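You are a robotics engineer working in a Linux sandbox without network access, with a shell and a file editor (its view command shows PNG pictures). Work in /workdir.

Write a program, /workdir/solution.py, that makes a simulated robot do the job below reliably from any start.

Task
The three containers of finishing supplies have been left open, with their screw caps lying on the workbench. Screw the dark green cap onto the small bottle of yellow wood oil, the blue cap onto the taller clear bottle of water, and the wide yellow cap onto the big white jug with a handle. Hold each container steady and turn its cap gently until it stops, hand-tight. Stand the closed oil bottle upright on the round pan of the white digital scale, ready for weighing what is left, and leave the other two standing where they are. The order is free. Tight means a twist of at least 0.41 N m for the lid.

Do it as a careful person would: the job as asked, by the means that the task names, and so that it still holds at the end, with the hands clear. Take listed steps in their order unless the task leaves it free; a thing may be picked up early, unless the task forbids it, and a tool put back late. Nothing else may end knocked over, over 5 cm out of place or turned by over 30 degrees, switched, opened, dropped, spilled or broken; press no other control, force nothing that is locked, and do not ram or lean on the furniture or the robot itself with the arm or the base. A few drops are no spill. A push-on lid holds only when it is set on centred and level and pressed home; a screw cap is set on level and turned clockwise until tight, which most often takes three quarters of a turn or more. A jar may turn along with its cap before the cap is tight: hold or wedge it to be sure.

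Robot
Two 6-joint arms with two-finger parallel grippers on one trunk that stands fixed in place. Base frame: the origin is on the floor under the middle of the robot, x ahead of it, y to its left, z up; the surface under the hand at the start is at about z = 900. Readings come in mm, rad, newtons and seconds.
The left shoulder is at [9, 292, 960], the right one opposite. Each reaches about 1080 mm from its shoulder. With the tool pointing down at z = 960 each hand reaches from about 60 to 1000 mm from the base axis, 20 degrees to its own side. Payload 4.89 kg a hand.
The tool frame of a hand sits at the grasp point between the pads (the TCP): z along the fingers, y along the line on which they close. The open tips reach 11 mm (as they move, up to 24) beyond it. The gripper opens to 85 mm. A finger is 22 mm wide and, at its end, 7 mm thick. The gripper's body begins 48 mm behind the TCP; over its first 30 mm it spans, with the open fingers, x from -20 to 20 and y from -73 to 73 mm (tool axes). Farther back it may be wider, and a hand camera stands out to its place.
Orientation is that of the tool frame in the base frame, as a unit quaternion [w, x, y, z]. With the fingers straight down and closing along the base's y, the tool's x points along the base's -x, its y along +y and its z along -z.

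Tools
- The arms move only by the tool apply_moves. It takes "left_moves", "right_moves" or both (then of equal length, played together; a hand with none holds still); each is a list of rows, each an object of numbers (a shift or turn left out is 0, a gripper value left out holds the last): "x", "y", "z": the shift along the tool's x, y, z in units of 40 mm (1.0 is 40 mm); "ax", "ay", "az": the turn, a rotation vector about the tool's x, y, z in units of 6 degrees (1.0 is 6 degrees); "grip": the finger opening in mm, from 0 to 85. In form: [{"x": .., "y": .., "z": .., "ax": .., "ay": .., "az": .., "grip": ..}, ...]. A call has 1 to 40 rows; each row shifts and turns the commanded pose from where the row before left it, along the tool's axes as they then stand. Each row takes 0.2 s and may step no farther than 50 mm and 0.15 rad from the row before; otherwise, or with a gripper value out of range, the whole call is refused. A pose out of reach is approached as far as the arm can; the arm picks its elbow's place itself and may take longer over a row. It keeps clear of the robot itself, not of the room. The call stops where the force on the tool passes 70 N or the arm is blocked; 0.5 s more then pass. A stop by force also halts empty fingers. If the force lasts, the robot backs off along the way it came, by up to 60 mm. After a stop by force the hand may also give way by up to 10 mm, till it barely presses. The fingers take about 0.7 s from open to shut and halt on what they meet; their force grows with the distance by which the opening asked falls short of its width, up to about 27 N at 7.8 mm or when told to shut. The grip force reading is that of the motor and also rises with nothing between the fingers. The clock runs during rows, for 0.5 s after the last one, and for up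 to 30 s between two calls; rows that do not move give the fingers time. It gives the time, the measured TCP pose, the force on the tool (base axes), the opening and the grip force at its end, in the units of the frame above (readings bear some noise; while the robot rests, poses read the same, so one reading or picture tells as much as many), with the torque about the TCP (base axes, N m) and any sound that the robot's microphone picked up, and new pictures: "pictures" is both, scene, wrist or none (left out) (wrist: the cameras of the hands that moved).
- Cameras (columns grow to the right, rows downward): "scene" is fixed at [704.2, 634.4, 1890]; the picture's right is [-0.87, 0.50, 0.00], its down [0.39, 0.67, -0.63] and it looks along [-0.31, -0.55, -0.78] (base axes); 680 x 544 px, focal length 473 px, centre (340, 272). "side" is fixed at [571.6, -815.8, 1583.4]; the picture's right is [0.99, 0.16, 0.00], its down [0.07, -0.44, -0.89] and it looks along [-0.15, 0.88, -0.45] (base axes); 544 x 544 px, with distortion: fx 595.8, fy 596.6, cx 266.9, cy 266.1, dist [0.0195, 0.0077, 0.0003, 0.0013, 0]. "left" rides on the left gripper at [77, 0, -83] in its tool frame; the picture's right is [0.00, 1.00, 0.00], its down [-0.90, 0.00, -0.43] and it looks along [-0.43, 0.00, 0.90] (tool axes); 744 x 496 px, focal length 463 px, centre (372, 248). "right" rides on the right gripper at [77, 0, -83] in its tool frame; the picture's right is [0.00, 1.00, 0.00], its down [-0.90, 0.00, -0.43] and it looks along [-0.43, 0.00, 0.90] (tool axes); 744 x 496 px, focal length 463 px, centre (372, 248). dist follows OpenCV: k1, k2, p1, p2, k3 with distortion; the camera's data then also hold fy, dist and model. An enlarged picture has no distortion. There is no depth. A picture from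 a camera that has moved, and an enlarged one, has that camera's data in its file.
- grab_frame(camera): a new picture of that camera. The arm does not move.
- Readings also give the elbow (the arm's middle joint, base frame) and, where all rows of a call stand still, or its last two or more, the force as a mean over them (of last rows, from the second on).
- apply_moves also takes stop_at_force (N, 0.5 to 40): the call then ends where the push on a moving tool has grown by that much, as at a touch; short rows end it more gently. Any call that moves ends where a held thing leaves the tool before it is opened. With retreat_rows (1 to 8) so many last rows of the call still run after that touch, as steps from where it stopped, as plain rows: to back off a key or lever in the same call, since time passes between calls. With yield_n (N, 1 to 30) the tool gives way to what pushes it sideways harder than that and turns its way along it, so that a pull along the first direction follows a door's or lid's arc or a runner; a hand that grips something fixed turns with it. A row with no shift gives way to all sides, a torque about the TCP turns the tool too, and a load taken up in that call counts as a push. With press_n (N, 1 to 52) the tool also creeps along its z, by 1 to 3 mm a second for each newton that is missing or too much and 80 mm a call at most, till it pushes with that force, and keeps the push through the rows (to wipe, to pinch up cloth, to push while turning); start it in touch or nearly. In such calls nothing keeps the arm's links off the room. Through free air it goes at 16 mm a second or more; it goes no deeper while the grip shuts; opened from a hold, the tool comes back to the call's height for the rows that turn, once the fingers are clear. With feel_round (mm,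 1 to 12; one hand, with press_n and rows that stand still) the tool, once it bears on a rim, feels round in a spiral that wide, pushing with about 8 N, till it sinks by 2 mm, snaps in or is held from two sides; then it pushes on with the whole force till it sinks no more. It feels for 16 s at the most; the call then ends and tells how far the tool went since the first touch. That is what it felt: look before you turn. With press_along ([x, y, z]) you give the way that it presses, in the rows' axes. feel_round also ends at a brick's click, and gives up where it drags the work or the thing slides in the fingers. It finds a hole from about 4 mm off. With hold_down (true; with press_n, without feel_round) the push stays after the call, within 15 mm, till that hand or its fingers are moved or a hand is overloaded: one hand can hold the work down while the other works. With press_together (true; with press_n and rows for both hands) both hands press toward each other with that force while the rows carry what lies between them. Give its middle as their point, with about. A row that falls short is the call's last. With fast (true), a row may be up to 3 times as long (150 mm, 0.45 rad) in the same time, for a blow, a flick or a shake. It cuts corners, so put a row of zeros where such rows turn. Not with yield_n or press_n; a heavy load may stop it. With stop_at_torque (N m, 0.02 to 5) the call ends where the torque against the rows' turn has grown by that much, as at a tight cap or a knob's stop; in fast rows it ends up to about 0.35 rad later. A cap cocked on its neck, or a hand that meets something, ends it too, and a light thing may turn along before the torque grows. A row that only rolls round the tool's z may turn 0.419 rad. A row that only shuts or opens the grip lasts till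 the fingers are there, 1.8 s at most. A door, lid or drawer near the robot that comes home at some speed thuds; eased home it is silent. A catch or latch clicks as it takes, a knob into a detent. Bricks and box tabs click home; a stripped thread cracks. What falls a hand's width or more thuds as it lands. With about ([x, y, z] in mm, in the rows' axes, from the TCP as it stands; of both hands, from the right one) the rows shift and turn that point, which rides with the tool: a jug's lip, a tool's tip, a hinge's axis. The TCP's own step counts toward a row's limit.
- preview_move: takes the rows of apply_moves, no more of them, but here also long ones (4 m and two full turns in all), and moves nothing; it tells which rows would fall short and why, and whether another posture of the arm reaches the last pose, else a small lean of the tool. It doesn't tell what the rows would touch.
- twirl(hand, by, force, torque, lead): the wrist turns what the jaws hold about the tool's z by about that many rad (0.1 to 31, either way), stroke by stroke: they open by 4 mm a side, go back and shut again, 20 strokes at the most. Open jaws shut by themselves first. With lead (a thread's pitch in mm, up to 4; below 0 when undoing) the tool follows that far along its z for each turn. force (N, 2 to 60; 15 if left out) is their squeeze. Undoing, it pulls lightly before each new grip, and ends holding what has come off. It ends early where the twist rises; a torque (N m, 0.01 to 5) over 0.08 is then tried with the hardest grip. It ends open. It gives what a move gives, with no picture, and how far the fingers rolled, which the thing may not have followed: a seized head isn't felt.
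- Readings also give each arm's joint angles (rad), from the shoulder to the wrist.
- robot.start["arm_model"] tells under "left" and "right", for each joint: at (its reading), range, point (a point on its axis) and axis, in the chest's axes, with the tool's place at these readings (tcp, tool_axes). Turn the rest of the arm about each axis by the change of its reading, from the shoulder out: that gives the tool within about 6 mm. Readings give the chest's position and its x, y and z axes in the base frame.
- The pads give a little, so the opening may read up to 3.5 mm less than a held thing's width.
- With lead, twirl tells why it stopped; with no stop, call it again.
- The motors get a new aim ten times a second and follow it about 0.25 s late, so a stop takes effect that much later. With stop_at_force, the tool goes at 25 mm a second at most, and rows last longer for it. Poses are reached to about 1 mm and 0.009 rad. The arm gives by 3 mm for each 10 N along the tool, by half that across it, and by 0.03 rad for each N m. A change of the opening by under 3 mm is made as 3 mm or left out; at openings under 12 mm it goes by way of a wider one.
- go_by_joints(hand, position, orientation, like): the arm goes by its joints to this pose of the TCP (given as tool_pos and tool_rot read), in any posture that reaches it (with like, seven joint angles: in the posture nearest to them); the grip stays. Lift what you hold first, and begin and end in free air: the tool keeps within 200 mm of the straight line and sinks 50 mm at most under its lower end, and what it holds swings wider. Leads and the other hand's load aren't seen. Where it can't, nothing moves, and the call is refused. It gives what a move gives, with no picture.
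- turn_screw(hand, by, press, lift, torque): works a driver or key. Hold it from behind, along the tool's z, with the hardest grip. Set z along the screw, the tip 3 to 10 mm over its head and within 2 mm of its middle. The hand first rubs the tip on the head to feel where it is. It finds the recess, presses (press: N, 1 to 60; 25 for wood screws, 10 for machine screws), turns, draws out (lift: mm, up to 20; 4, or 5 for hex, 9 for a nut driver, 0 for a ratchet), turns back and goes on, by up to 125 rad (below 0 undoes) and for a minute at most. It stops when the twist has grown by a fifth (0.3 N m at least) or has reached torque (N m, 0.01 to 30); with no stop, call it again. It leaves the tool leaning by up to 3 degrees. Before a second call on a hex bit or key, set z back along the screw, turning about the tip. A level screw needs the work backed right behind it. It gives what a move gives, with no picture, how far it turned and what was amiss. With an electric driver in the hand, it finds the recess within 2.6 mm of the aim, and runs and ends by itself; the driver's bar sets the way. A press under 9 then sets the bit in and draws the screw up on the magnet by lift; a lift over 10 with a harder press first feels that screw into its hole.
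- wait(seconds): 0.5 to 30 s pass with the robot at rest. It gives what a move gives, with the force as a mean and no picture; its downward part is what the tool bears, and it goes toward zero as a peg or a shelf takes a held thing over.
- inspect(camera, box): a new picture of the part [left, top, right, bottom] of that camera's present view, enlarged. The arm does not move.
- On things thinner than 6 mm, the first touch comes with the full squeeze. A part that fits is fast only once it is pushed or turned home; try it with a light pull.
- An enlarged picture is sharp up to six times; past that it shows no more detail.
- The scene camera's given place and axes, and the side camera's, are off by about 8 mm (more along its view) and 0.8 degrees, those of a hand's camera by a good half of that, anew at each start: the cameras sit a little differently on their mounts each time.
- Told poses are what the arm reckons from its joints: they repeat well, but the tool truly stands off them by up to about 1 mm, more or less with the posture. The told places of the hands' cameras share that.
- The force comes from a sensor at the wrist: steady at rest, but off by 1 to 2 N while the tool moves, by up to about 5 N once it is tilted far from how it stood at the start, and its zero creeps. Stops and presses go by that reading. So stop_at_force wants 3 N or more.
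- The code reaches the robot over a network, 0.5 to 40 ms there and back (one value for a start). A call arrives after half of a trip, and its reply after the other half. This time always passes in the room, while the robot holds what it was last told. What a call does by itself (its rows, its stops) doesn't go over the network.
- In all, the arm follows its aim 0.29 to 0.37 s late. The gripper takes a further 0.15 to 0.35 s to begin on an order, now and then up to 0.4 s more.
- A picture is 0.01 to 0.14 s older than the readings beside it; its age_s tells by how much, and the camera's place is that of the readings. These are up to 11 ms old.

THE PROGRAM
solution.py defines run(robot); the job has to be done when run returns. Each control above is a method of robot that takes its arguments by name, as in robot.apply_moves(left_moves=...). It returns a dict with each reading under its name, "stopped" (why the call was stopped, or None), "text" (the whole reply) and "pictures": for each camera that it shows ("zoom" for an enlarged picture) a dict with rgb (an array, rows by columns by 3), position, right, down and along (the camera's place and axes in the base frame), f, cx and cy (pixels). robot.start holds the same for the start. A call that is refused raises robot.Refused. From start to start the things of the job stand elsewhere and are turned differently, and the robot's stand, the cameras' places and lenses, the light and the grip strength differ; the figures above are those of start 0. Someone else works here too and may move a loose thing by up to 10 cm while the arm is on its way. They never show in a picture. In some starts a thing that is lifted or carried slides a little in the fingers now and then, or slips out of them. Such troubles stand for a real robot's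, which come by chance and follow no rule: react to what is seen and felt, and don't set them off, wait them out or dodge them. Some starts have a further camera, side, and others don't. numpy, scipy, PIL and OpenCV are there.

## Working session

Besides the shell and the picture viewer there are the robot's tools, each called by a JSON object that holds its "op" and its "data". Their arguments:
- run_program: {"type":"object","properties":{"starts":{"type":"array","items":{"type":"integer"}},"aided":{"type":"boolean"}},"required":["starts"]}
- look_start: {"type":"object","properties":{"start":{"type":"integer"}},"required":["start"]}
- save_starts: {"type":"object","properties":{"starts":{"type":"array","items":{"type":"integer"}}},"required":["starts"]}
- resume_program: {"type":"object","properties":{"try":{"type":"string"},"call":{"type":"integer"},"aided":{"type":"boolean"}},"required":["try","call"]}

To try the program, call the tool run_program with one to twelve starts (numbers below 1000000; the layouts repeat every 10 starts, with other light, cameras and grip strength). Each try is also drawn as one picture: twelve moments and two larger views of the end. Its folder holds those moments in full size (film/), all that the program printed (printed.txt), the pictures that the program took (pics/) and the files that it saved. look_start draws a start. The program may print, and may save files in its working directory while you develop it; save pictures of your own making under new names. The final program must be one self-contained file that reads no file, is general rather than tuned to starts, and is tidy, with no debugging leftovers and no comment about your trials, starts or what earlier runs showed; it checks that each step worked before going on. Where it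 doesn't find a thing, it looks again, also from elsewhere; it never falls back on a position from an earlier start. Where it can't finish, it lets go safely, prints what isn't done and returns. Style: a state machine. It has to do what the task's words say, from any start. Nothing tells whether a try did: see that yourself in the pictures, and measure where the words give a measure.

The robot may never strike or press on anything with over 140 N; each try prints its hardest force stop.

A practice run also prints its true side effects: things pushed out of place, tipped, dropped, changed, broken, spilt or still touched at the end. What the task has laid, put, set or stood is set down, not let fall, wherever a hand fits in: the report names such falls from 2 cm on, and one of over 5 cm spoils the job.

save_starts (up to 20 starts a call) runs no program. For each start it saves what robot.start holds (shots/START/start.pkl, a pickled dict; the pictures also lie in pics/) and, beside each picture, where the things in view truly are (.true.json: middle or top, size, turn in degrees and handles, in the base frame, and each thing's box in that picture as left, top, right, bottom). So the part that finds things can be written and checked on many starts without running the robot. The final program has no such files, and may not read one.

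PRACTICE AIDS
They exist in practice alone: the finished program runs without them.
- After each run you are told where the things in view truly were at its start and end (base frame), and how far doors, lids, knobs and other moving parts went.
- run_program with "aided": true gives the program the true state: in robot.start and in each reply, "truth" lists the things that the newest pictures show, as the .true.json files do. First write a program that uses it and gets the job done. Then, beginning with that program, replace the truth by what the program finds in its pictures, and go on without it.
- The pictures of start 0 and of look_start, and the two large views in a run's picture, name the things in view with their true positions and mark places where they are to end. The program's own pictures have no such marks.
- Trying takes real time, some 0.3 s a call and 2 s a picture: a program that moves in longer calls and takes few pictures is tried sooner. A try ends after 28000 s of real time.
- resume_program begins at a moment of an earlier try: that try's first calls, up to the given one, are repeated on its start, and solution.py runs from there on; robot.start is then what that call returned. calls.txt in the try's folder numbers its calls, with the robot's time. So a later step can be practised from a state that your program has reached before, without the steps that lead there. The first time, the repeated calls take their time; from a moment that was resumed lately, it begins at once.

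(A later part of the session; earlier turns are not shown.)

```bash
cd /workdir/dev; cat p2_plan.py
```

```text
# ---------------------------------------------------------------- planning

ROOMY = 25.0  # clearance for travelling
SNUG = 4.0    # least clearance for slow, straight moves
WATCH_HEIGHT = 70.0
UPRIGHT, LEANING, TIPPING = (0,), (0, 15, 30, 45), (30, 45, 60)  # leans of the fingers on a cap, in degrees
CAMERA = np.array([77.0, 0.0, -83.0])
CAMERA_AXES = np.array([[0, 1, 0], [-0.9, 0, -0.43], [-0.43, 0, 0.9]]).T
ROLLS = np.radians(np.arange(-165, 166, 15))
MAST = np.array([(-90, 0, z, 40) for z in range(900, 1450, 50)] + [(-65, 0, 1510, 135)], float)


def comfort(room):
    """A score for a clearance: the first millimetres count most."""
    return 25 * (1 - np.exp(-room / 15))


def in_sight(pose, points, mark):
    """For each point, the chance that a mark there is seen: in the picture, past the fingers and not too aslant."""
    rays = points - pose[0] - pose[1] @ CAMERA
    right, down, depth = (rays @ pose[1] @ CAMERA_AXES).T
    margin = mark.radius + 8
    right, up, down = (np.abs(right) + margin) / depth, (margin - down) / depth, (down + margin) / depth
    shown = (depth > 0) & (right < 0.78) & (up < 0.52) & (down < np.where(right < 0.3, 0.52, 0.2))
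    return shown * np.interp(np.hypot(*rays.T[:2]) / -rays.T[2], (0.6, 1.2), (0.85, 0.2))


@dataclass
class Hold:
    """How a hand takes a container: it comes along its z from ready to pose, then grips or presses."""
    hand: str
    pose: tuple
    ready: tuple
    opening: float
    closed: float  # the opening while it holds; 0 for a press with shut fingers
    score: float


@dataclass
class Pick:
    """How a hand takes a cap. Its poses are given from the bench under the cap, as it is taken and as it is laid down."""
    hand: str
    azimuth: float
    taken: tuple
    laid: tuple
    lie: int  # how the cap then lies
    score: float


@dataclass
class Capping:
    """Which hand turns the cap, between which two angles of its wrist, and how the other holds."""
    hand: str
    first_roll: float
    last_roll: float
    hold: Hold
    score: float


class Planner:
    """Knows where the arms and the things are, and finds grips and ways between them."""

    def __init__(self, start, things, scale):
        self.arms = {hand: Arm(hand, start) for hand in HANDS}
        self.things = things
        self.scale = scale
        self.used = []  # places where things have stood
        self.random = np.random.default_rng(0)
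        self.whim = np.zeros(6)

    def vary(self, amount):
        """Takes a random liking for some postures, so that a plan that keeps failing gives way to another."""
        self.whim = self.random.normal(0, amount, 6)

    def rest(self, hand):
        return np.array([330.0, 330.0 if hand == "left" else -330.0, 1350.0]), downward(0.0)

    def blocks(self, things):
        """Rows of x, y, yaw, half length, half width, rounding and top."""
        return np.array([(*thing.spot(offset, 0, 0)[:2], thing.yaw, length, width, rounding, thing.foot + top)
                         for thing in things if thing.xy is not None
                         for offset, length, width, rounding, top in thing.shape()]).reshape(-1, 7)

    def back_of_bench(self):
        """The wall, and the strip before it to either side of the scale where odds and ends stand."""
        if self.scale.xy is None:
            return np.empty((0, 7))
        x, y = self.scale.xy
        return np.array([(x + 600, y, 0, 490, 3000, 0, 3000),
                         (x + 430, y + 1200, 0, 500, 1000, 0, BENCH + 330),
                         (x + 430, y - 1500, 0, 500, 1000, 0, BENCH + 110)], float)

    @staticmethod
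    def gaps(centres, radii, blocks):
        """For each sphere, its distance from the nearest block."""
        x, y, yaw, length, width, rounding, top = blocks.T
        dx, dy = centres[..., :1] - x, centres[..., 1:2] - y
        u = np.abs(dx * np.cos(yaw) + dy * np.sin(yaw)) - length
        v = np.abs(dy * np.cos(yaw) - dx * np.sin(yaw)) - width
        side = np.hypot(np.maximum(u, 0), np.maximum(v, 0)) - rounding
        above = centres[..., 2:] - top
        distance = np.hypot(np.maximum(side, 0), np.maximum(above, 0)) + np.minimum(np.maximum(side, above), 0)
        return distance.min(axis=-1, initial=1e3) - radii

    @staticmethod
    def apart(first, second):
        """For each set of the first spheres, the least gap to the second ones."""
        (centres, radii), (others, other_radii) = first, second
        gaps = (cdist(centres.reshape(-1, 3), others.reshape(-1, 3)) - other_radii).min(axis=1)
        return (gaps.reshape(centres.shape[:2]) - radii).min(axis=1)

    def clearance(self, hand, joints, opening, load=(), partner=None, touching=None):
        """For each row of joints, the least gap to anything; the pads and the load may meet touching."""
        centres, radii = spheres = self.arms[hand].spheres(joints, opening, load)
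        body, arm = slice(PADS, LOAD), slice(FOREARM, LOAD)
        blocks = np.vstack([self.blocks(t for t in self.things if t is not touching), self.back_of_bench()])
        gaps = self.gaps(centres, radii, blocks)
        headroom = centres[..., 2] - radii - BENCH
        headroom[:, PADS:SHOULDER] -= 14
        headroom[:, HAND:ELBOW] -= 16
        headroom[:, SHOULDER:LOAD] = np.inf
        if touching is None:
            gaps = np.minimum(gaps, headroom)
        else:
            near = self.gaps(centres[:, body], radii[body], self.blocks([touching])) + 8
            gaps[:, body] = np.minimum(gaps[:, body], np.minimum(near, headroom[:, body]))
        own = np.linalg.norm(centres[:, :HAND, None] - centres[:, None, arm], axis=3) - radii[:HAND, None] - radii[arm]
        least = np.min([gaps.min(axis=1), own.min(axis=(1, 2)) - 20, self.apart(spheres, (MAST[:, :3], MAST[:, 3])),
                        self.arms[hand].outreach(joints) - 150], axis=0)
        return least if partner is None else np.minimum(least, self.apart(spheres, partner))

    def along(self, hand, poses, opening, **context):
        """The least clearance on straight moves through these poses; -inf where the arm can't follow."""
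        way = [poses[0]]
        for start, end in zip(poses, poses[1:]):
            distance, angle = separation(start, end)
            way += poses_between(start, end, 2 + int(max(distance / 25, angle / 0.12)))[1:]
        joints = []
        for pose in way:
            joints.append(self.arms[hand].joints(*pose))
            if joints[-1] is None or np.abs(joints[-1] - joints[-2:][0]).max() > 0.6:
                return -np.inf
        return self.clearance(hand, np.array(joints), opening, **context).min()

    def free_height(self, hand, pose, opening, **context):
        """How far straight above a pose the hand has room to travel."""
        best = (-np.inf, 0)
        for height in range(0, 400, 20):
            room = self.along(hand, [raised(pose, height)], opening, **context)
            if room >= ROOMY:
                return height
            if height and room < min(best[0], 0):
                break
            best = max(best, (room - 0.01 * height, height))
        return best[1]

    def route(self, hand, start, goal, opening, count=45, **context):
        """Joint angles to pass through from start to goal (a lazy search over a few way points), or None."""
        arm = self.arms[hand]
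        margin = min(ROOMY, self.clearance(hand, [start, goal], opening, **context).min()) - 3
        ends = [(tcp, axes) for tcp, axes in zip(*arm.links([start, goal])[:2])]
        hints = [arm.joints(*raised(backed(end, back), height)) for end in ends
                 for back, height in ((0, 70), (0, 150), (0, 260), (80, 0), (160, 0), (120, 120), (160, 260))]
        mixed = start + self.random.random((4 * count, 1)) * (goal - start)
        scattered = mixed + self.random.normal([0, -0.3, 0, 0, 0, 0], [0.3, 0.3, 0.35, 0.4, 0.3, 0.5], mixed.shape)
        extra = [arm.joints(*self.rest(hand))] + [q for q in hints if q is not None] + list(scattered)
        extra = np.clip(extra, arm.LOW, arm.HIGH)
        nodes = np.vstack([start, goal, extra[self.clearance(hand, extra, opening, **context) > margin + 3][:count]])
        cost = cdist(nodes * arm.LEVERS, nodes * arm.LEVERS) + 50
        queue, reached = [(0.0, 0.0, (0,))], set()
        while queue:
            _, spent, path = heapq.heappop(queue)
            if path[-1] in reached:
                continue
            if len(path) > 1:
                a, b = nodes[list(path[-2:])]
                steps = np.linspace(a, b, 3 + int(np.abs(b - a) @ arm.LEVERS / 30))
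                if any(self.clearance(hand, part, opening, **context).min() < margin for part in (steps[3::6], steps)
                       if len(part)):
                    continue
            if path[-1] == 1:
                return nodes[list(path)]
            reached.add(path[-1])
            for node in set(range(len(nodes))) - reached:
                total = spent + cost[path[-1], node]
                heapq.heappush(queue, (total + cost[node, 1], total, path + (node,)))
        return self.route(hand, start, goal, opening, 130, **context) if count < 130 else None

    def parked(self, hand):
        return self.arms[hand].spheres(self.arms[hand].joints(*self.rest(hand)), OPEN)

    def ease(self, hand, joints):
        """A score that is high for a posture near the resting one and well inside the joints' ranges."""
        slack = min(np.minimum(joints - Arm.LOW, Arm.HIGH - joints).min(), 0.25)
        return 30 * slack + joints @ self.whim - np.abs(joints - self.arms[hand].joints(*self.rest(hand))) @ [2, 1, 1, 2, 1, 1]

    def places(self, step):
        """Points of the bench between the places where the containers and caps have been found."""
        ends = zip(np.min(self.used, axis=0), np.max(self.used, axis=0))
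        return np.array(list(itertools.product(*(np.arange(low, high + step, step) for low, high in ends))))

    def free_spot(self, hand, height, azimuths):
        """Downward poses, one for each azimuth, at a roomy place; None if there is none."""
        best = (-np.inf, None)
        for x, y in self.places(40):
            poses = [(np.array([x, y, BENCH + height]), downward(azimuth)) for azimuth in azimuths]
            joints = [self.arms[hand].joints(*pose) for pose in poses]
            if all(q is not None for q in joints):
                room = self.clearance(hand, np.array(joints), OPEN, partner=self.parked(other(hand))).min()
                score = min(room, 50) + self.ease(hand, np.mean(joints, axis=0)) - 0.03 * x
                if room >= ROOMY and score > best[0]:
                    best = (score, poses)
        return best[1]

    def cap_place(self, cap, pick, near, turners, **context):
        """Where to put a held cap down in the open, so that its next step can be taken: the hand's pose and the cap."""
        places = self.places(30)
        blocks = np.vstack([self.blocks(self.things), self.back_of_bench()])
        room = self.gaps(np.insert(places, 2, BENCH + 10, axis=1), 0, blocks)
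        shared = [all(arm.joints(np.array([*xy, BENCH + CAP_GRASP]), downward(0)) is not None for arm in self.arms.values())
                  for xy in places]
        scores = np.minimum(room, 130) + 60 * np.array(shared) - 0.1 * np.linalg.norm(places - near, axis=1)
        scores += self.random.normal(0, 1 + np.abs(self.whim).mean(), len(places))
        found = []
        for xy, swing in itertools.product(places[np.argsort(-scores)[:60]], np.radians((0, 45, -45, 90, -90, 135, -135, 180))):
            pose = np.array([*xy, BENCH]) + turn(swing) @ pick.laid[0], turn(swing) @ pick.laid[1]
            if self.along(pick.hand, [raised(pose, 14), backed(raised(pose, 14), 80)], **context) >= 8:
                laid = replace(cap, xy=xy, yaw=pick.azimuth + swing + np.pi, lie=pick.lie)
                found.append((pose, laid))
                if self.cap_pick(laid, *((turners, UPRIGHT) if laid.lie == TOP_UP else (HANDS, TIPPING))):
                    return found[-1]
        return found[0] if found else None

    def cap_pick(self, cap, hands, leans):
        """The best way to take a cap off the bench with the fingers at one of these leans, or None.

        Tipping swings them over to the opposite lean, which turns the cap a quarter turn toward the right way up."""
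        tipping = leans == TIPPING
        picks, lie = [], cap.lie - tipping
        azimuths = np.radians(range(0, 360, 15)) if cap.lie != ON_SIDE else [cap.yaw + np.pi]
        leans = np.union1d(leans, np.negative(leans)) if lie == cap.lie == ON_SIDE else leans
        for hand, lean, azimuth, camera_up in itertools.product(hands, np.radians(leans), azimuths, (False, True)):
            axes, laid_axes = (aimed(azimuth, np.pi / 2 - lean + swing, camera_up) for swing in (0, tipping * np.pi / 2))
            flat_axes = laid_axes if cap.lie == ON_SIDE else axes
            pinch = (9.5 + np.abs(flat_axes[2]) @ [7, 0, 3.5] - cap.height / 2) * flat_axes[2] - [0, 0, 12.5]
            pinch = np.array([0, 0, -16]) if lie == cap.lie == ON_SIDE else pinch
            taken, laid = (cap.middle(cap.lie) * UP + axes @ pinch, axes), (cap.middle(lie) * UP + laid_axes @ pinch, laid_axes)
            pose = cap.at(0) + taken[0], axes
            room = self.along(hand, [pose, backed(pose, 80)], 2 * cap.radius + 18, touching=cap, partner=self.parked(other(hand)))
            if room >= SNUG and min(axes[2, 0], laid_axes[2, 0]) > -0.72:
                joints, aslant = self.arms[hand].joints(*pose), abs(np.arcsin(axes[2, 0]) - 0.5)
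                score = comfort(room) + joints @ self.whim - 2 * abs(joints[5]) - 5 * abs(lean) - 15 * aslant
                picks.append(Pick(hand, azimuth, taken, laid, lie, score))
        return max(picks, key=lambda pick: pick.score, default=None)

    def grip_poses(self, container):
        """Side grips on a bottle's body or on the jug's handle."""
        for azimuth, dip, height, camera_up in itertools.product(
                np.radians(range(0, 360, 10)), np.radians((20, 28, 38)), container.grip_heights, (False, True)):
            axes = aimed(azimuth, dip, camera_up)
            if not container.handle:
                short = max(0.0, container.radius + 4 - 48 * np.cos(dip) + 20 * np.sin(dip))
                if short < 11:
                    yield container.at(height) - short * (turn(azimuth) @ [1, 0, 0]), axes
            elif np.cos(azimuth - container.yaw) < -0.4:
                yield container.spot(container.handle, 0, height) - 8 * axes[:, 2], axes

    def press_poses(self, jug):
        """Poses that put the shut fingertips on the jug's sloping shoulder, opposite its handle."""
        for azimuth, dip, across, camera_up in itertools.product(
                np.radians(range(0, 360, 10)), np.radians((35, 45, 55)), (-18, 0, 18), (False, True)):
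            axes = aimed(azimuth, dip, camera_up)
            if np.cos(azimuth - jug.yaw) > -0.6:
                yield jug.spot(-64, across, 227) - 22 * axes[:, 2], axes

    def holds(self, hand, container):
        """Ways for this hand to hold a container where it stands, the best first."""
        opening = 46.0 if container.handle else OPEN
        options = [(pose, raised(backed(pose, container.radius + 48), 0 if container.handle else 20), opening, 2 * container.radius)
                   for pose in self.grip_poses(container)]
        if container.handle:
            options += [(pose, raised(backed(pose, 30), 25), 0.0, 0.0) for pose in self.press_poses(container)]
        found = []
        for pose, ready, opening, closed in options:
            joints = self.arms[hand].joints(*pose)
            if joints is None or self.clearance(hand, joints, opening, touching=container)[0] < SNUG:
                continue
            room = min(self.along(hand, [pose, ready], opening, touching=container),
                       self.along(hand, [ready, raised(ready, 60)], opening))
            if room >= SNUG:
                score = comfort(room) + self.ease(hand, joints) + (8 if closed else 0)
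                found.append(Hold(hand, pose, ready, opening, closed, score))
        return sorted(found, key=lambda hold: -hold.score)

    def over_neck(self, hand, container, roll, height=0.0):
        """The pose that holds the cap this high over its seat, with the wrist at this angle; None out of reach."""
        position = container.at(container.height - container.cap.depth + CAP_GRASP + height)
        joints = next((q for q in (self.arms[hand].joints(position, downward(a)) for a in (0, 1)) if q is not None), None)
        if joints is None:
            return None
        return position, self.arms[hand].links([*joints[:5], roll])[1][0]

    def capping(self, container, hands=HANDS):
        """The best way to hold this container and turn its cap, or None."""
        plans = []
        for hand in hands:
            if self.over_neck(hand, container, 0.0, WATCH_HEIGHT) is None:
                continue
            opening = 2 * container.cap.radius + 12
            joints = np.array([self.arms[hand].joints(*self.over_neck(hand, container, roll)) for roll in ROLLS])
            alone = self.clearance(hand, joints, opening, touching=container)
            spheres = self.arms[hand].spheres(joints, opening)
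            for hold in self.holds(other(hand), container)[:60]:
                holder = self.arms[hold.hand]
                room = np.minimum(alone, self.apart(spheres, holder.spheres(holder.joints(*hold.pose), hold.closed)) - 4)
                for steps in (4, 6, 8):
                    for first in range(len(ROLLS) - steps):
                        least = room[first:first + steps + 1].min()
                        ends = ROLLS[[first, first + steps]]
                        if least >= SNUG:
                            score = hold.score + comfort(least) + steps / 2 - abs(ends.mean() - self.whim[5] / 4)
                            plans.append(Capping(hand, *(ends[::-1] if hand == "left" else ends), hold, score))
        return max(plans, key=lambda plan: plan.score, default=None)

    def viewpoint(self, hand, thing, opening, load=(), partner=None):
        """A pose from which the hand's camera has a close and open view of a thing, or None."""
        best, target = (-np.inf, None), thing.at(thing.mark().height)
        blocks = self.blocks(t for t in self.things if t is not thing)
        stations = ((-25, 95), (-25, 130), (0, 170)) if load else ((0, 95), (20, 130), (60, 170), (120, 220), (170, 290))
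        for (back, height), azimuth in itertools.product(stations, np.radians(range(0, 360, 15))):
            pose = target + turn(azimuth) @ [-back, 0, height], downward(azimuth)
            joints = self.arms[hand].joints(*pose)
            if joints is None:
                continue
            room = self.clearance(hand, joints, opening, load, partner)[0]
            ray = np.linspace(target, pose[0] + pose[1] @ CAMERA, 14)[None, 1:], np.linspace(thing.radius, 5, 13)
            sight = min(self.gaps(*ray, blocks).min(), self.apart(ray, partner)[0])
            sight += 30 * (in_sight(pose, target, thing.mark()) - 0.85)
            score = min(room, ROOMY + 5) + 2 * min(sight, 8) - 0.08 * (back + height) + self.ease(hand, joints)
            if room >= 15 and score > best[0]:
                best = (score, pose)
        return best[1]

    def carry_way(self, hold, bottle, partner):
        """Upright poses that take a held bottle low over the bench, up beside the scale and over its pan."""
        axes, foot = hold.pose[1], bottle.at(0)
        load = [(*(axes.T @ (bottle.at(height) - hold.pose[0])), bottle.radius + 3) for height in range(30, 150, 25)]
        over = self.scale.at(self.scale.height + 12)
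        toward = np.arctan2(*(foot - over)[1::-1])
        ways = []
        for swing, side, detour in itertools.product(np.radians((0, -25, 25, -50, 50, -90, 90, -130, 130)),
                                                     (0, 0.5, -0.5, 1.0, -1.0), (0, 90, -90, 170, -170)):
            beside = over + turn(toward + side) @ [215, 0, 0]
            middle = (foot + beside) / 2 + turn(toward) @ [0, detour, 0]
            low = bottle.foot + 16
            stops = [(foot[:2], low, 0), (middle[:2], low, 0.5), (beside[:2], low, 1),
                     (beside[:2], over[2], 1), (over[:2], over[2], 1)]
            poses = [(np.array([*xy, z]) + turn(t * swing) @ (hold.pose[0] - foot), turn(t * swing) @ axes)
                     for xy, z, t in stops]
            end = raised(poses[-1], -12)
            room = self.along(hold.hand, [end, backed(end, 90)], OPEN, partner=partner, touching=bottle)
            if room >= SNUG:
                room = min(room, self.along(hold.hand, poses, hold.closed, load=load, partner=partner, touching=bottle))
            if room >= SNUG:
                ease = self.ease(hold.hand, self.arms[hold.hand].joints(*end))
                ways.append((comfort(room) + ease - 2 * abs(swing) - 2 * abs(side) - 0.02 * abs(detour), poses))
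                if len(ways) >= 6:
                    break
        return max(ways, key=lambda way: way[0], default=None)

    def carrying(self, bottle):
        """The best side grip, with the camera over the cap, for taking the bottle to the scale; or None."""
        plans = []
        for hand in HANDS:
            if np.linalg.norm(self.scale.xy - (self.arms[hand].base * self.arms[hand].mirror)[:2]) > 1020:
                continue
            watching = [hold for hold in self.holds(hand, bottle) if hold.pose[1][2, 0] > 0 and hold.pose[1][2, 2] < -0.4]
            for hold in watching[:30]:
                way = self.carry_way(hold, bottle, self.parked(other(hand)))
                if way is not None:
                    plans.append((hold.score + way[0], hold))
                if len(plans) >= 4:
                    break
        return max(plans, key=lambda plan: plan[0], default=(0, None))[1]


class Search:
    """Keeps track of where the wanted things may still be, and picks the lookouts that are likeliest to show them."""

    def __init__(self, planner, things):
        spots = np.array(list(itertools.product(range(200, 950, 40), range(-600, 601, 40))), float)
        self.spots, self.chances = {}, {}
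        for thing in things:
            places, chances = spots, 1 / (1 + ((np.abs(spots - [480, 0]) / [250, 400]) ** 4).sum(axis=1))
            if thing.xy is not None:
                chances = np.append(0.03 * chances + np.exp(-np.linalg.norm(spots - thing.xy, axis=1) / 70), 150)
                places = np.vstack([spots, thing.xy])
            self.spots[thing] = np.insert(places, 2, thing.foot + thing.mark().height, axis=1)
            self.chances[thing] = chances
        self.lookouts = []
        for hand, x, y, azimuth in itertools.product(HANDS, (330, 420, 520, 590, 650), (130, 230, 330, 410), (0, -60, 60)):
            pose = np.array([x, y if hand == "left" else -y, 1350.0]), downward(np.radians(azimuth))
            if planner.along(hand, [pose], OPEN, partner=planner.parked(other(hand))) >= ROOMY:
                self.lookouts.append((hand, pose, {t: in_sight(pose, self.spots[t], t.mark()) for t in things}))

    def wanted(self):
        return list(self.chances)

    def found(self, things):
        for thing in things:
            del self.chances[thing]

    def next_lookout(self, poses):
        def worth(lookout):
            hand, pose, sights = lookout
            distance, angle = separation(poses[hand], pose)
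            gain = sum(chances @ sights[thing] / chances.sum() for thing, chances in self.chances.items())
            return gain / (1 + 0.2 * (distance > 20) + distance / 1500 + angle / 4)

        hand, pose, sights = self.lookouts.pop(int(np.argmax([worth(lookout) for lookout in self.lookouts])))
        for thing in self.chances:
            self.chances[thing] *= 1 - sights[thing]
        return hand, pose
```

```bash
cd /workdir/dev; cat p3a_view.py p3b_find.py p3c_eyes.py p4_hands.py
```

```text
# ---------------------------------------------------------------- pictures

GREY = (1 / 3, 1 / 3, 1 / 3)


def values_at(image, pixels):
    return cv2.remap(image, pixels.astype(np.float32), None, cv2.INTER_LINEAR, borderValue=np.nan)


class View:
    """A picture from a hand's camera. The mount is the camera's error: a shift and a turn in its own axes."""

    def __init__(self, hand, picture, mount, fingers):
        self.hand = hand
        self.told = np.array(picture["position"]), np.column_stack([picture[k] for k in ("right", "down", "along")])
        self.focal, self.centre = picture["f"], np.array([picture["cx"], picture["cy"]]) - 0.5
        self.logs = np.log(picture["rgb"].astype(np.float32) + 8)
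        self.remount(mount)
        self.hidden = np.zeros(self.logs.shape[:2], np.uint8)
        centres, radii = fingers
        for pixel, radius, depth in zip(self.pixels(centres), radii, (centres - self.place) @ self.axes[:, 2]):
            if depth > 2 * radius:
                cv2.circle(self.hidden, tuple(map(int, pixel)), int(self.focal * radius / depth), 1, -1)

    def remount(self, mount):
        place, axes = self.told
        self.place, self.axes = place + axes @ mount[:3], axes @ Rotation.from_rotvec(mount[3:]).as_matrix()

    def pixels(self, points):
        local = (points - self.place) @ self.axes
        return self.centre + self.focal * local[..., :2] / np.maximum(local[..., 2:], 1.0)

    def on_level(self, pixels, z):
        """Where the rays through these pixels meet the level z."""
        rays = np.insert((pixels - self.centre) / self.focal, 2, 1.0, axis=-1) @ self.axes.T
        return self.place + rays * (z - self.place[2]) / np.minimum(rays[..., 2:], -0.05)

    def shade(self, weights, blur=0.7):
        """A weighted sum of the logarithms of red, green and blue; NaN where the fingers are in the way."""
        image = cv2.GaussianBlur(self.logs @ np.float32(weights), (0, 0), blur)
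        return np.where(self.hidden, np.nan, image)

    def sample(self, image, points):
        """The image's values at an array of points; NaN outside the picture."""
        return values_at(image, self.pixels(points).reshape(-1, points.shape[-2], 2)).reshape(points.shape[:-1])

    def flat(self, image, corner, size, z):
        """The image as it lies on the level z, a pixel to the mm: columns run along x from the corner, rows along y."""
        lens = np.array([[self.focal, 0, self.centre[0]], [0, self.focal, self.centre[1]], [0, 0, 1]])
        mapping = lens @ self.axes.T @ np.column_stack([[1, 0, 0], [0, 1, 0], [*corner, z] - self.place])
        return cv2.warpPerspective(image, mapping, tuple(size), flags=cv2.INTER_LINEAR | cv2.WARP_INVERSE_MAP,
                                   borderValue=np.nan)


def wood_matches(views):
    """Spots of the bench's grain that two views both show, as (view, pixels, other view, pixels)."""
    corner = np.mean([view.place[:2] for view in views], axis=0) - [220, 420]
    grains = []
    for view in views:
        image = view.flat(view.shade(GREY), corner, (720, 840), BENCH)
        seen = np.isfinite(image)
        image = np.where(seen, image, np.nanmean(image)).astype(np.float32)
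        grain = np.tanh(12 * (cv2.GaussianBlur(image, (0, 0), 1.0) - cv2.GaussianBlur(image, (0, 0), 5.0)))
        grains.append((grain, cv2.erode(seen.astype(np.uint8), np.ones((61, 61)), borderValue=0)))
    half, reach, matches = 20, 24, []
    for (first, (grain, seen)), (second, (other_grain, other_seen)) in itertools.combinations(zip(views, grains), 2):
        shared = np.pad((seen & other_seen)[half + reach:-half - reach, half + reach:-half - reach], half + reach)
        corners, pairs = cv2.goodFeaturesToTrack(grain, 150, 0.01, 24, mask=shared, blockSize=15), []
        for column, row in [] if corners is None else corners[:, 0].astype(int):
            patch = grain[row - half:row + half + 1, column - half:column + half + 1]
            area = other_grain[row - half - reach:row + half + reach + 1, column - half - reach:column + half + reach + 1]
            likeness = cv2.matchTemplate(area, patch, cv2.TM_CCOEFF_NORMED)
            _, best, _, (i, j) = cv2.minMaxLoc(likeness)
            if best > 0.6 and 0 < min(i, j) and max(i, j) < 2 * reach:
                shift = [i - reach + summit(likeness[j, i - 1:i + 2]), j - reach + summit(likeness[j - 1:j + 2, i]), 0]
                spot = np.array([*corner + [column, row], BENCH])
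                pairs.append((spot, spot + shift))
        if pairs:
            here, there = np.swapaxes(pairs, 0, 1)
            matches.append((first, first.pixels(here), second, second.pixels(there)))
    return matches


def summit(values):
    """Where a parabola through three values peaks, from the middle one."""
    return 0.5 * (values[0] - values[2]) / min(values[0] - 2 * values[1] + values[2], -1e-9)


def fit_mount(views):
    """The mount with which these views agree about the bench's grain, and the number of spots that bear it out."""
    usual = np.array([4.0, 4.0, 4.0, 0.008, 0.008, 0.008])

    def misfit(scaled):
        for view in views:
            view.remount(scaled * usual)
        gaps = [(first.on_level(here, BENCH) - second.on_level(there, BENCH))[:, :2].ravel()
                * 500 / (max(first.told[0][2], second.told[0][2]) - BENCH) for first, here, second, there in matches]
        return np.concatenate([*gaps, 0.3 * scaled])

    scaled = np.zeros(6)
    for tolerances in ((3.0, 1.0), (0.4,)):
        matches = wood_matches(views)
        for tolerance in tolerances:
            scaled = least_squares(misfit, scaled, loss="cauchy", f_scale=tolerance).x
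        gaps = np.hypot(*misfit(scaled)[:-6].reshape(-1, 2).T)
    return scaled * usual, int(np.sum(gaps < 1.0))


# ---------------------------------------------------------------- finding things

@dataclass
class Colour:
    weights: tuple   # of the logarithms of red, green and blue, for a shade in which it stands out
    contrast: float  # by how much it usually does so
    sure: float      # a match this good counts anywhere; half as good, only where the thing was last seen
    low: tuple       # its least and greatest tint
    high: tuple


COLOURS = {
    "green": Colour((-1.5, 1.0, 0.0), 0.35, 0.85, (0.13, -0.15, -9), (0.9, 0.65, 0.3)),
    "green ring": Colour((-1.4, 1.6, -0.35), 0.22, 0.55, (0.04, -0.15, -9), (0.9, 0.6, 0.3)),
    "blue": Colour((-1.25, 0.0, 1.0), 0.45, 0.87, (-0.4, 0.48, -9), (0.4, 9, 9)),
    "blue ring": Colour((-1.25, 0.0, 1.0), 0.45, 0.65, (-0.4, 0.48, -9), (0.4, 9, 9)),
    "yellow": Colour((0.8, 0.8, -0.8), 0.35, 0.85, (-0.15, -9, -9), (9, 0.25, 9)),
    "dark": Colour((-1 / 3, -1 / 3, -1 / 3), 0.6, 0.38, (-0.15, 0.0, -9), (0.2, 0.6, 0.1)),
    "white": Colour((-0.2, 0.0, 0.9), 0.15, 0.5, (-0.15, 0.15, -0.2), (0.2, 0.6, 9)),
}
WORKSPACE = (120, -850), (1100, 850)


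def spokes(count):
    angles = np.linspace(0, 2 * np.pi, count, endpoint=False)
    return np.column_stack([np.cos(angles), np.sin(angles), np.zeros(count)])


def candidates(view, image, mark, z, low, high, count=4):
    """The likeliest centres of a mark between two corners, as (about the share of its outline that shows, centre)."""
    rows, columns = image.shape
    corners = view.on_level(np.array([(0, 0), (columns, 0), (0, rows), (columns, rows)]), z)[:, :2]
    low, high = np.maximum(low, corners.min(axis=0)), np.minimum(high, corners.max(axis=0))
    if min(high - low) < 6 or view.place[2] < z + 50:
        return []
    size, margin = (high - low).astype(int), int(mark.radius) + 6
    top, bottom = (view.flat(image, low - margin, size + 2 * margin, z - drop) for drop in (0, mark.wall or 0))
    shares = []
    for spoke in spokes(24):
        def value(level, offset):
            i, j = np.round(margin + (mark.radius + offset) * spoke[:2]).astype(int)
            return level[j:j + size[1]:2, i:i + size[0]:2]

        if mark.wall is None:
            contrast = 2 * (value(top, 0) - np.maximum(value(top, -4.5), value(top, 4.5)))
        else:
            contrast = value(top, -2.5) - np.fmin(value(top, 2.5), value(bottom, 2.5))
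        shares.append(np.nan_to_num(np.clip(contrast / COLOURS[mark.colour].contrast, -0.5, 1)))
    scores, found = np.mean(shares, axis=0), []
    for _ in range(count):
        _, best, _, spot = cv2.minMaxLoc(scores)
        found.append((best, np.array([*low + 2 * np.array(spot), z])))
        cv2.circle(scores, spot, int(mark.radius / 2), -1, -1)
    return found


def refine(view, image, mark, centre):
    """Fits the mark's circle to its edge or ring, where no wall is in front; returns it and the share that fits."""
    directions, offsets = spokes(72), np.linspace(-6, 6, 61)
    for _ in range(3):
        profile = view.sample(image, centre + (mark.radius + offsets[None, :, None]) * directions[:, None])
        if mark.wall is None:
            strength = profile[:, 13:-13] - (profile[:, :-26] + profile[:, 26:]) / 2
            trust = np.ones(len(directions))
        else:
            strength = profile[:, 10:-16] - profile[:, 16:-10]
            away = (centre - view.place)[:2] / (view.place - centre)[2]
            trust = np.where(directions[:, :2] @ away * mark.wall > -0.8, 1.0, 0.1)
        strength = np.nan_to_num(strength)
        edges = offsets[13:-13][strength.argmax(axis=1)]
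        weights = trust * np.clip(strength.max(axis=1) / COLOURS[mark.colour].contrast, 1e-3, 0.5)
        shift = np.zeros(2)
        for tolerance in (2.0, 1.0, 0.6):
            firm = np.sqrt(weights / (1 + ((edges - directions[:, :2] @ shift) / tolerance) ** 2))
            shift = np.linalg.lstsq(directions[:, :2] * firm[:, None], edges * firm, rcond=None)[0]
        centre = centre + [*shift, 0.0]
    slack = 0.8 + 0.7 * np.linalg.norm(centre - view.place) / view.focal
    return centre, np.average((np.abs(edges) < slack) & (weights > 0.2 * trust), weights=trust)


def fit_edges(view, mark, centre):
    """Like refine, but by sharp edges, which show even in shadow or glare. An open neck adds the foot of its far wall."""
    image, rim = view.shade(GREY, 0.5), spokes(72)
    far = rim[(rim[:, :2] @ (centre - view.place)[:2] > 0) & (mark.colour == "dark")]
    edges = np.vstack([mark.radius * rim, mark.radius * far - mark.wall * UP])
    outward = np.vstack([rim, far]) * max(0.5, 1.2 * np.linalg.norm(centre - view.place) / view.focal)
    grid = np.array(list(itertools.product(range(-10, 11), range(-10, 11), [0])))
    for step in (0.6, 0.1):
        trials = centre + step * grid
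        narrow, wide = (np.abs(view.sample(image, trials[:, None] + edges + span * outward)
                               - view.sample(image, trials[:, None] + edges - span * outward)) for span in (1, 3))
        shares = np.tanh(np.fmax(narrow - wide / 3, 0) / 0.06).mean(axis=1)
        centre = trials[shares.argmax()]
    return centre, shares.max()


def blobs(view, image, radius, z, count=4):
    """The centres of the spots of about this radius that stand out the most on the level z."""
    low, high = np.array(WORKSPACE)
    level = view.flat(image, low, high - low, z)
    seen = np.isfinite(level).astype(np.float32)
    near, wide = (cv2.GaussianBlur(np.nan_to_num(level), (0, 0), width) / (cv2.GaussianBlur(seen, (0, 0), width) + 1e-6)
                  for width in (0.4 * radius, radius))
    scores, found = (near - wide) * seen, []
    for _ in range(count):
        spot = cv2.minMaxLoc(scores)[3]
        found.append(np.array([*low + spot, z]))
        cv2.circle(scores, spot, int(2 * radius), -1, -1)
    return found


def fit_outline(view, image, cap, spot, lie):
    """Fits a cap's outline, flat or on its side; returns a score, the share that stands out, its centre and its axis."""
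    ring, ways, steps = cap.radius * spokes(32), spokes(72)[:, :2], np.linspace(-1, 1, 9)
    order = slice(None, None, -1 if lie == ON_SIDE else 1)
    rims = np.vstack([ring + side * cap.height / 2 * UP for side in (-1, 1)])[:, order]
    grid = np.array(list(itertools.product(steps, steps, steps if lie == ON_SIDE else [0])))
    centre = view.on_level(view.pixels(spot), BENCH + cap.middle(lie))
    best, scale = np.array([*centre[:2], 0.0]), view.focal / np.linalg.norm(centre - view.place)
    for spread, margin in ((1.0, 3.0), (0.35, 1.5), (0.12, 1.0)):
        trials = best + spread * grid * [0.6 * cap.radius, 0.6 * cap.radius, 1.4]
        centres = np.insert(trials[:, :2], 2, centre[2], axis=1)[:, None]
        turns = Rotation.from_rotvec(trials[:, 2:] * UP).as_matrix().transpose(0, 2, 1)
        middles = view.pixels(centres)
        support = ((view.pixels(centres + rims @ turns) - middles) @ ways.T).max(axis=1)
        reach = (support[..., None] / np.maximum(ways @ ways.T, 1e-3)).min(axis=1)
        inside, outside = (values_at(image, middles + (reach + side * max(margin * scale, 2))[..., None] * ways)
                           for side in (-1, 1))
        contrast = np.nan_to_num((inside - outside) / COLOURS[cap.top.colour].contrast)
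        scores = np.tanh(contrast).mean(axis=1)
        index = scores.argmax()
        best = trials[index]
    return scores[index], np.clip(2 * contrast[index], 0, 1).mean(), centres[index, 0], UP[order] @ turns[index]


def top_way(view, cap, centre, axis):
    """Which way along its axis a cap's top faces. Its open end is darker inside than at the rim."""
    sight = view.place - centre
    near = axis * np.copysign(1, axis @ sight)
    if view.focal * (near @ sight) / (sight @ sight) < 0.35:
        return axis * np.copysign(1, axis @ cap.top_way())
    ring = spokes(48) @ Rotation.align_vectors(near, UP)[0].as_matrix().T
    radii = cap.radius - np.array([1.3, 5.0])
    rim, inside = view.sample(view.shade(GREY), centre + cap.height / 2 * near + radii[:, None, None] * ring)
    return -near if np.nanmedian(rim - inside) > 0.38 else near


def jug_outline():
    """The edges of the jug's white top and handle, around its neck: points, and the ways out from them."""
    edges = [((u, 58, 205), (0, 1, 0)) for u in range(-54, 16, 10)]
    edges += [((-84, v, 205), (-1, 0, 0)) for v in (5, 15, 25)]
    edges += [((-56 - 28 * np.cos(a), 30 + 28 * np.sin(a), 205), (-np.cos(a), np.sin(a), 0)) for a in (0.4, 0.8, 1.2)]
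    edges += [((24, v, z), (1, 0, 0)) for v, z in ((22, 232), (32, 224), (42, 215), (50, 209))]
    edges += [((u, 12, 220), (0, 1, 0)) for u in (34, 42, 50)]
    edges = np.array(edges, float)
    return np.concatenate([edges, edges * [1, -1, 1]]).transpose(1, 0, 2)


def jug_yaw(view, neck):
    """Which way the handle of a jug with its neck at this place points, and about the share of its outline seen."""
    images, (points, outward) = (view.shade(COLOURS["white"].weights), view.shade((-1.5, 0, 1.5))), jug_outline()
    yaws = np.radians(np.arange(-180, 180, 1.0))
    turns = Rotation.from_rotvec(yaws[:, None] * UP).as_matrix().transpose(0, 2, 1)
    shares = []
    for width in (2, 5):
        inside, outside = ((points + side * outward) @ turns + [*neck[:2], BENCH] for side in (-width, width))
        contrast = np.max([view.sample(image, inside) - view.sample(image, outside) for image in images], axis=0)
        shares.append(np.nan_to_num(np.clip(contrast / (0.06 * width), -0.5, 1)).mean(axis=1))
    best = np.sum(shares, axis=0).argmax()
    return yaws[best], shares[1][best]


def tint(view, mark, centre, wood):
    """How much greener, how much bluer and how much brighter than the bench a mark is."""
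    radii = mark.radius * np.array([1.0] if mark.wall is None else [0.4, 0.8])
    points = centre + radii[:, None, None] * spokes(36)
    red, green, blue = [np.nanmedian(view.sample(view.shade(weights), points)) for weights in np.eye(3)] - wood
    return np.array([2 * green - red - blue, blue - red, green])


class Eyes:
    """The two hand cameras."""

    def __init__(self, hands):
        self.hands = hands
        self.mounts = {hand: np.zeros(6) for hand in HANDS}
        self.surveyed = {hand: [self.as_view(hand, hands.reading["pictures"][hand])] for hand in HANDS}
        self.wood = {hand: np.median(view.logs[view.hidden == 0], axis=0) for hand, (view,) in self.surveyed.items()}

    def as_view(self, hand, picture):
        (position, axes), spheres = self.hands.pose(hand), hand_spheres(self.hands.opening(hand))
        return View(hand, picture, self.mounts[hand], (position + spheres[:, :3] @ axes.T, spheres[:, 3]))

    def view(self, hand):
        return self.as_view(hand, self.hands.grab_frame(hand))

    def calibrate(self, hand, views):
        """Fits the camera's mount to these views and the earlier ones."""
        self.surveyed[hand] += views
        mount, support = fit_mount(self.surveyed[hand])
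        if support < 60:
            raise Setback(f"the {hand} camera's pictures don't fit together")
        self.mounts[hand] = mount

    def has_tint(self, view, mark, centre):
        shown, colour = tint(view, mark, centre, self.wood[view.hand]), COLOURS[mark.colour]
        return np.all((shown > colour.low) & (shown < colour.high))

    def confirm(self, thing, view):
        """The exact place and yaw of a thing whose mark shows where it is expected, in whatever light; or None."""
        mark = thing.mark()
        expected = thing.at(mark.height)
        if mark.colour == "dark":
            centre, fit = fit_edges(view, mark, expected)
            yaw = jug_yaw(view, centre)[0]
            return (centre[:2], yaw if abs(wrapped(yaw - thing.yaw)) < 0.2 else thing.yaw) if fit > 0.6 else None
        weights = COLOURS[mark.colour].weights
        for image in (view.shade(weights), view.shade(weights - np.mean(weights))):
            for share, centre in candidates(view, image, mark, expected[2], thing.xy - 5, thing.xy + 5, 1):
                centre, fit = refine(view, image, mark, centre)
                if share > 0.3 and fit > 0.52:
                    return centre[:2], thing.yaw
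        centre, fit = fit_edges(view, mark, expected) if mark.wall else (None, 0.0)
        return (centre[:2], thing.yaw) if fit > 0.75 else None

    def locate(self, thing, view):
        """Where a thing stands and how it is turned, or None if the view doesn't show it clearly."""
        mark = thing.mark()
        colour = COLOURS[mark.colour]
        image, found = view.shade(colour.weights), []
        for share, centre in candidates(view, image, mark, thing.foot + mark.height, *WORKSPACE):
            if share < colour.sure / 2:
                break
            if mark.colour == "dark":
                centre, fit = fit_edges(view, mark, centre)
                yaw, outline = jug_yaw(view, centre)
            else:
                centre, fit = refine(view, image, mark, centre)
                yaw, outline = thing.yaw, 1.0
            expected = thing.xy is not None and np.linalg.norm(centre[:2] - thing.xy) < 10 and abs(wrapped(yaw - thing.yaw)) < 0.2
            match = share * fit * outline * (2 if expected else 1)
            if match > colour.sure and self.has_tint(view, mark, centre):
                found.append((match, centre[:2], yaw))
        return max(found, key=lambda item: item[0])[1:] if found else None

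    def locate_fallen(self, cap, view, flat):
        """Place, yaw and lie of a cap that may lie any way up, or None; flat is a place where it seems to lie flat."""
        image, found = view.shade(COLOURS[cap.top.colour].weights), []
        spots = [np.array([*xy, BENCH + cap.height]) for xy in (flat, cap.xy) if xy is not None]
        spots += blobs(view, image, cap.radius, BENCH + cap.radius) if flat is None else []
        for spot, lie in itertools.product(spots, (TOP_UP, ON_SIDE)):
            score, share, centre, axis = fit_outline(view, image, cap, spot, lie)
            if flat is not None or share > 0.78 and self.has_tint(view, replace(cap.top, radius=cap.height / 2), centre):
                found.append((score, centre, axis))
        if not found:
            return None
        _, centre, axis = max(found, key=lambda item: item[0])
        way = top_way(view, cap, centre, axis)
        lie = round(1 - way[2])
        if lie == ON_SIDE:
            return centre[:2], np.arctan2(way[1], way[0]), lie
        return flat if flat is not None and lie == TOP_UP else centre[:2], cap.yaw, lie
# ---------------------------------------------------------------- moving the hands

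class Hands:
    """Turns poses into the robot's rows and keeps its latest readings."""

    def __init__(self, robot, planner):
        self.robot = robot
        self.planner = planner
        self.reading = robot.start
        self.load = {hand: [] for hand in HANDS}

    def pose(self, hand):
        rotation = Rotation.from_quat(np.roll(self.reading[hand + "_tool_rot"], -1))
        return np.array(self.reading[hand + "_tool_pos"], float), rotation.as_matrix()

    def joints(self, hand):
        return np.delete(self.reading[hand + "_joint angles"], 2)

    def opening(self, hand):
        return float(np.clip(self.reading[hand + "_grip_width"], 0, OPEN))

    def force(self, hand):
        return np.array(self.reading[hand + "_wrist_force"])

    def twist(self, hand):
        return self.reading[hand + "_torque"][2]

    def context(self, hand):
        """What the planner needs to know of this hand's fingers and load, and of the other arm."""
        mate = other(hand)
        return dict(opening=self.opening(hand), load=self.load[hand],
                    partner=self.planner.arms[mate].spheres(self.joints(mate), self.opening(mate), self.load[mate]))

    def play(self, hand, rows, **options):
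        """Plays rows; returns why they stopped early, or None."""
        for first in range(0, len(rows), 40):
            self.reading = self.robot.apply_moves(**{hand + "_moves": rows[first:first + 40]}, **options)
            if self.reading["stopped"]:
                return self.reading["stopped"]
        return None

    def follow(self, hand, poses, **options):
        rows, (position, axes) = [], self.pose(hand)
        for next_position, next_axes in poses:
            shift = axes.T @ (next_position - position) / 40
            twist = Rotation.from_matrix(axes.T @ next_axes).as_rotvec(degrees=True) / 6
            rows.append(dict(zip(("x", "y", "z", "ax", "ay", "az"), map(float, [*shift, *twist]))))
            position, axes = next_position, next_axes
        return self.play(hand, rows, **options)

    def toward(self, hand, pose, step=30.0, **options):
        """A straight move; returns why it stopped early, or None."""
        distance, angle = separation(self.pose(hand), pose)
        count = 2 + int(max(distance / step, angle / 0.13))
        return self.follow(hand, poses_between(self.pose(hand), pose, count)[1:], **options)

    def move(self, hand, pose, step=30.0, within=None, **options):
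        """A straight move that has to arrive; with within, it is corrected to that many mm."""
        for _ in range(4):
            stopped = self.toward(hand, pose, step, **options)
            distance, angle = separation(self.pose(hand), pose)
            if stopped or distance > 12 or angle > 0.1:
                raise Setback(f"the {hand} hand did not get through: {stopped or 'it fell short'}")
            if within is None or (distance < within and angle < 0.012):
                return

    def travel(self, hand, pose):
        """Rises until there is room, goes round whatever is in the way and comes straight down to the pose."""
        arm, context = self.planner.arms[hand], self.context(hand)
        if np.any((self.joints(hand) < arm.LOW - 0.3) | (self.joints(hand) > arm.HIGH + 0.3)):
            raise Setback(f"the {hand} arm is in a posture that is not safe to go on from")
        if np.all(np.less(separation(self.pose(hand), pose), (12, 0.05))):
            return self.move(hand, pose, within=3.0)
        rise, drop = (self.planner.free_height(hand, end, **context) for end in (self.pose(hand), pose))
        entry = raised(pose, drop)
        if self.planner.along(hand, [entry, pose], **context) < 0:
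            raise Setback(f"the {hand} hand has no room where it has to go")
        if rise:
            self.move(hand, raised(self.pose(hand), rise), step=20)
        route = self.planner.route(hand, self.joints(hand), arm.joints(*entry), **context)
        if route is None:
            raise Setback(f"no free way for the {hand} arm")
        for start, end in zip(route, route[1:]):
            dense = list(zip(*arm.links(np.linspace(start, end, 21))[:2]))
            distance, angle = 20 * np.max([separation(a, b) for a, b in zip(dense, dense[1:])], axis=0)
            count = 2 + int(max(distance / 36, angle / 0.125, np.abs(end - start).max() / 0.14))
            stopped = self.follow(hand, list(zip(*arm.links(np.linspace(start, end, count)[1:])[:2])))
            if stopped or np.abs(self.joints(hand) - end).max() > 0.2:
                raise Setback(f"the {hand} arm did not get through: {stopped or 'it fell short'}")
        if drop:
            self.move(hand, entry, within=1.5)
        self.move(hand, pose, step=20, within=1.5)

    def grip(self, hand, opening):
        """Opens or shuts the fingers; returns the opening that they end at."""
        self.play(hand, [{"grip": float(opening)}])
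        return self.opening(hand)

    def lower(self, hand, distance):
        """Goes straight down, at most this far; tells whether it touched something."""
        return bool(self.toward(hand, raised(self.pose(hand), -distance), step=2.5, stop_at_force=4))

    def grab_frame(self, hand):
        self.reading = {**self.reading, **self.robot.grab_frame(camera=hand)}
        return self.reading["pictures"][hand]
```

```bash
cd /workdir/dev; cat logs.py ev.py show.py dbg.py; cat /workdir/runs/023_start66/printed.txt | head -40; ls /workdir/runs/023_start66 | head
```

```text
import pickle,glob,cv2,numpy as np
def load(run):
    L=pickle.load(open(glob.glob(f'/workdir/runs/{run}/log.pkl' if 'start' in run else f'/workdir/runs/{run}*/log.pkl')[0],'rb'))
    for v in L: v['rgb']=cv2.imdecode(v['png'],1)[:,:,::-1].copy()
    return L
import sys,numpy as np
from logs import load
def true_of(v,name,near=None):
    key={'oil bottle':'wood oil','water bottle':'clean water','jug':'water jug','scale':'scale pan'}.get(name); out=[]
    for t in v['truth'] or []:
        c=np.array(t.get('centre',t.get('top')),float)
        if key and t['name'].endswith(key): return c,t['yaw']
        if not key and t['name']=='lid' and near is not None and np.linalg.norm(c[:2]-near)<30: return c,0
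    return None,None
if __name__=='__main__':
    L=load(sys.argv[1]); a,b=(int(x) for x in sys.argv[2:4]) if len(sys.argv)>3 else (0,999)
    for i,v in enumerate(L):
        if not a<=i<b: continue
        out=[]
        for n,r in v.get('found',{}).items():
            s=n.split()[-2][:3]+'C' if 'cap' in n else n[:3]
            if r is None: out.append('-'+s); continue
            c,y=true_of(v,n,r[0]); e='?'+str(r[0].round().astype(int).tolist()) if c is None else '(%.1f,%.1f)'%tuple(r[0]-c[:2])
            out.append(s+e+('y%.0f'%((np.degrees(r[1])-y+180)%360-180) if n=='jug' and c is not None else ''))
        w=[x for x in v['where'] if x not in('view','view_from','look_at','run','<listcomp>')]
        print(i,v['hand'][0],v['pose'][0].round().astype(int).tolist(),w[0] if w else '',' '.join(out))
import sys
from logs import *
def sheet(L,idx,out,cols=3,sc=0.7):
    ims=[]
    for i in idx:
        im=cv2.resize(L[i]['rgb'][:,:,::-1],None,fx=sc,fy=sc,interpolation=cv2.INTER_AREA); cv2.putText(im,str(i),(5,20),0,0.7,(0,255,255),2); ims.append(im)
    while len(ims)%cols: ims.append(ims[0]*0)
    cv2.imwrite(out,np.vstack([np.hstack(ims[k:k+cols]) for k in range(0,len(ims),cols)]))
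if __name__=='__main__':
    L=load(sys.argv[1]); sheet(L,[int(a) for a in sys.argv[2].split(',')],'tmp/s.png',int(sys.argv[3]) if len(sys.argv)>3 else 3,float(sys.argv[4]) if len(sys.argv)>4 else 0.7)


# ---- development only
import pickle, sys, time
_LOG = []
_grab = Hands.grab_frame
def _grab_logged(self, hand):
    p = _grab(self, hand)
    f = sys._getframe(1); names = []
    while f and len(names) < 5:
        names.append(f.f_code.co_name); f = f.f_back
    job = _JOB[0]
    ok, png = cv2.imencode('.png', p['rgb'][:, :, ::-1])
    _LOG.append(dict({k: v for k, v in p.items() if k != 'rgb'}, png=png, hand=hand, pose=self.pose(hand), width=self.opening(hand),
                     clock=self.reading['clock'], truth=self.reading.get('truth'), where=names,
                     container=job.container and job.container.name, closed=[c.closed for c in job.containers], twist=[c.twist for c in job.containers], lies=[(c.cap.lie, c.cap.fallen) for c in job.containers],
                     belief={t.name: (None if t.xy is None else t.xy.copy(), t.yaw, t.foot) for t in job.things}))
    return p
Hands.grab_frame = _grab_logged
_play = Hands.play
_TR = []
def _play_logged(self, hand, rows, **o):
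    r = _play(self, hand, rows, **o)
    f = sys._getframe(1); names = []
    while f and f.f_code.co_name != 'run':
        names.append(f.f_code.co_name); f = f.f_back
    l = self.reading
    _TR.append(f"{l['clock']:.1f} {hand[0]} {'<'.join(n for n in names if n not in ('follow','toward'))} n{len(rows)} p{l[hand+'_tool_pos']} q6 {l[hand+'_joint angles'][6]} F{l[hand+'_wrist_force']} T{l[hand+'_torque'][2]} w{l[hand+'_grip_width']}/{l[hand+'_gripper_force']} {(r or '')[:120]} {l.get('sound') or l.get('sounds') or l.get('heard') or ''}")
    extra = [k for k in l if k.split('_')[0] not in ('left', 'right') and k not in ('stopped', 'text', 'clock', 'chest position', 'chest axes', 'truth', 'pictures') and 'joints allow' not in k]
    if extra: _TR[-1] += ' ' + str({k: l[k] for k in extra})
    return r
Hands.play = _play_logged
_JOB = []
_update = Job.update
def _update_logged(self, thing, view, close=False):
    r = _update(self, thing, view, close)
    if _LOG:
        _LOG[-1].setdefault('found', {})[thing.name] = None if r is None else (thing.xy.copy(), thing.yaw, getattr(thing, 'lie', 0))
        _LOG[-1].setdefault('marks', {})[thing.name] = (tuple(vars(thing.mark()).values()), thing.foot)
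        _LOG[-1]['mount'] = self.eyes.mounts[view.hand].copy(); _LOG[-1]['wood'] = self.eyes.wood[view.hand].copy()
    return r
Job.update = _update_logged
MAX_SETBACKS = 8
def run(robot):
    job = Job(robot); _JOB[:] = [job]; _LOG.clear(); _TR.clear()
    t = time.process_time(); t0 = time.time(); _START = robot.start
    try:
        job.run()
    finally:
        print('cpu %.0f s, real %.0f s, %d pictures, %d moves, clock %.0f' % (time.process_time() - t, time.time() - t0, len(_LOG), len(_TR), job.hands.reading['clock']))
        pickle.dump(_LOG, open('log.pkl', 'wb')); open('trace.txt', 'w').write('\n'.join(_TR) + '\n')
Setback in steady_container: the right arm did not get through: stopped in row 6 (right hand): the held thing left the tool; the commanded pose is now the measured one
Setback in fetch_cap: the left hand did not get through: stopped in row 5 (left hand): the held thing left the tool; the commanded pose is now the measured one
Setback in put_cap_down: the left hand did not get through: stopped in row 1 (left hand): the held thing left the tool; the commanded pose is now the measured one
The dark green cap is on the oil bottle, at 0.77 N m.
Setback in set_cap: the blue cap does not go over the neck
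The blue cap is on the water bottle, at 0.71 N m.
The yellow cap is on the jug, at 1.06 N m.
Done: all three caps are tight and the oil bottle stands on the scale.
cpu 63 s, real 1693 s, 83 pictures, 592 moves, clock 1151
calls.txt
film
film.png
log.pkl
pics
printed.txt
solution.py
trace.txt
```

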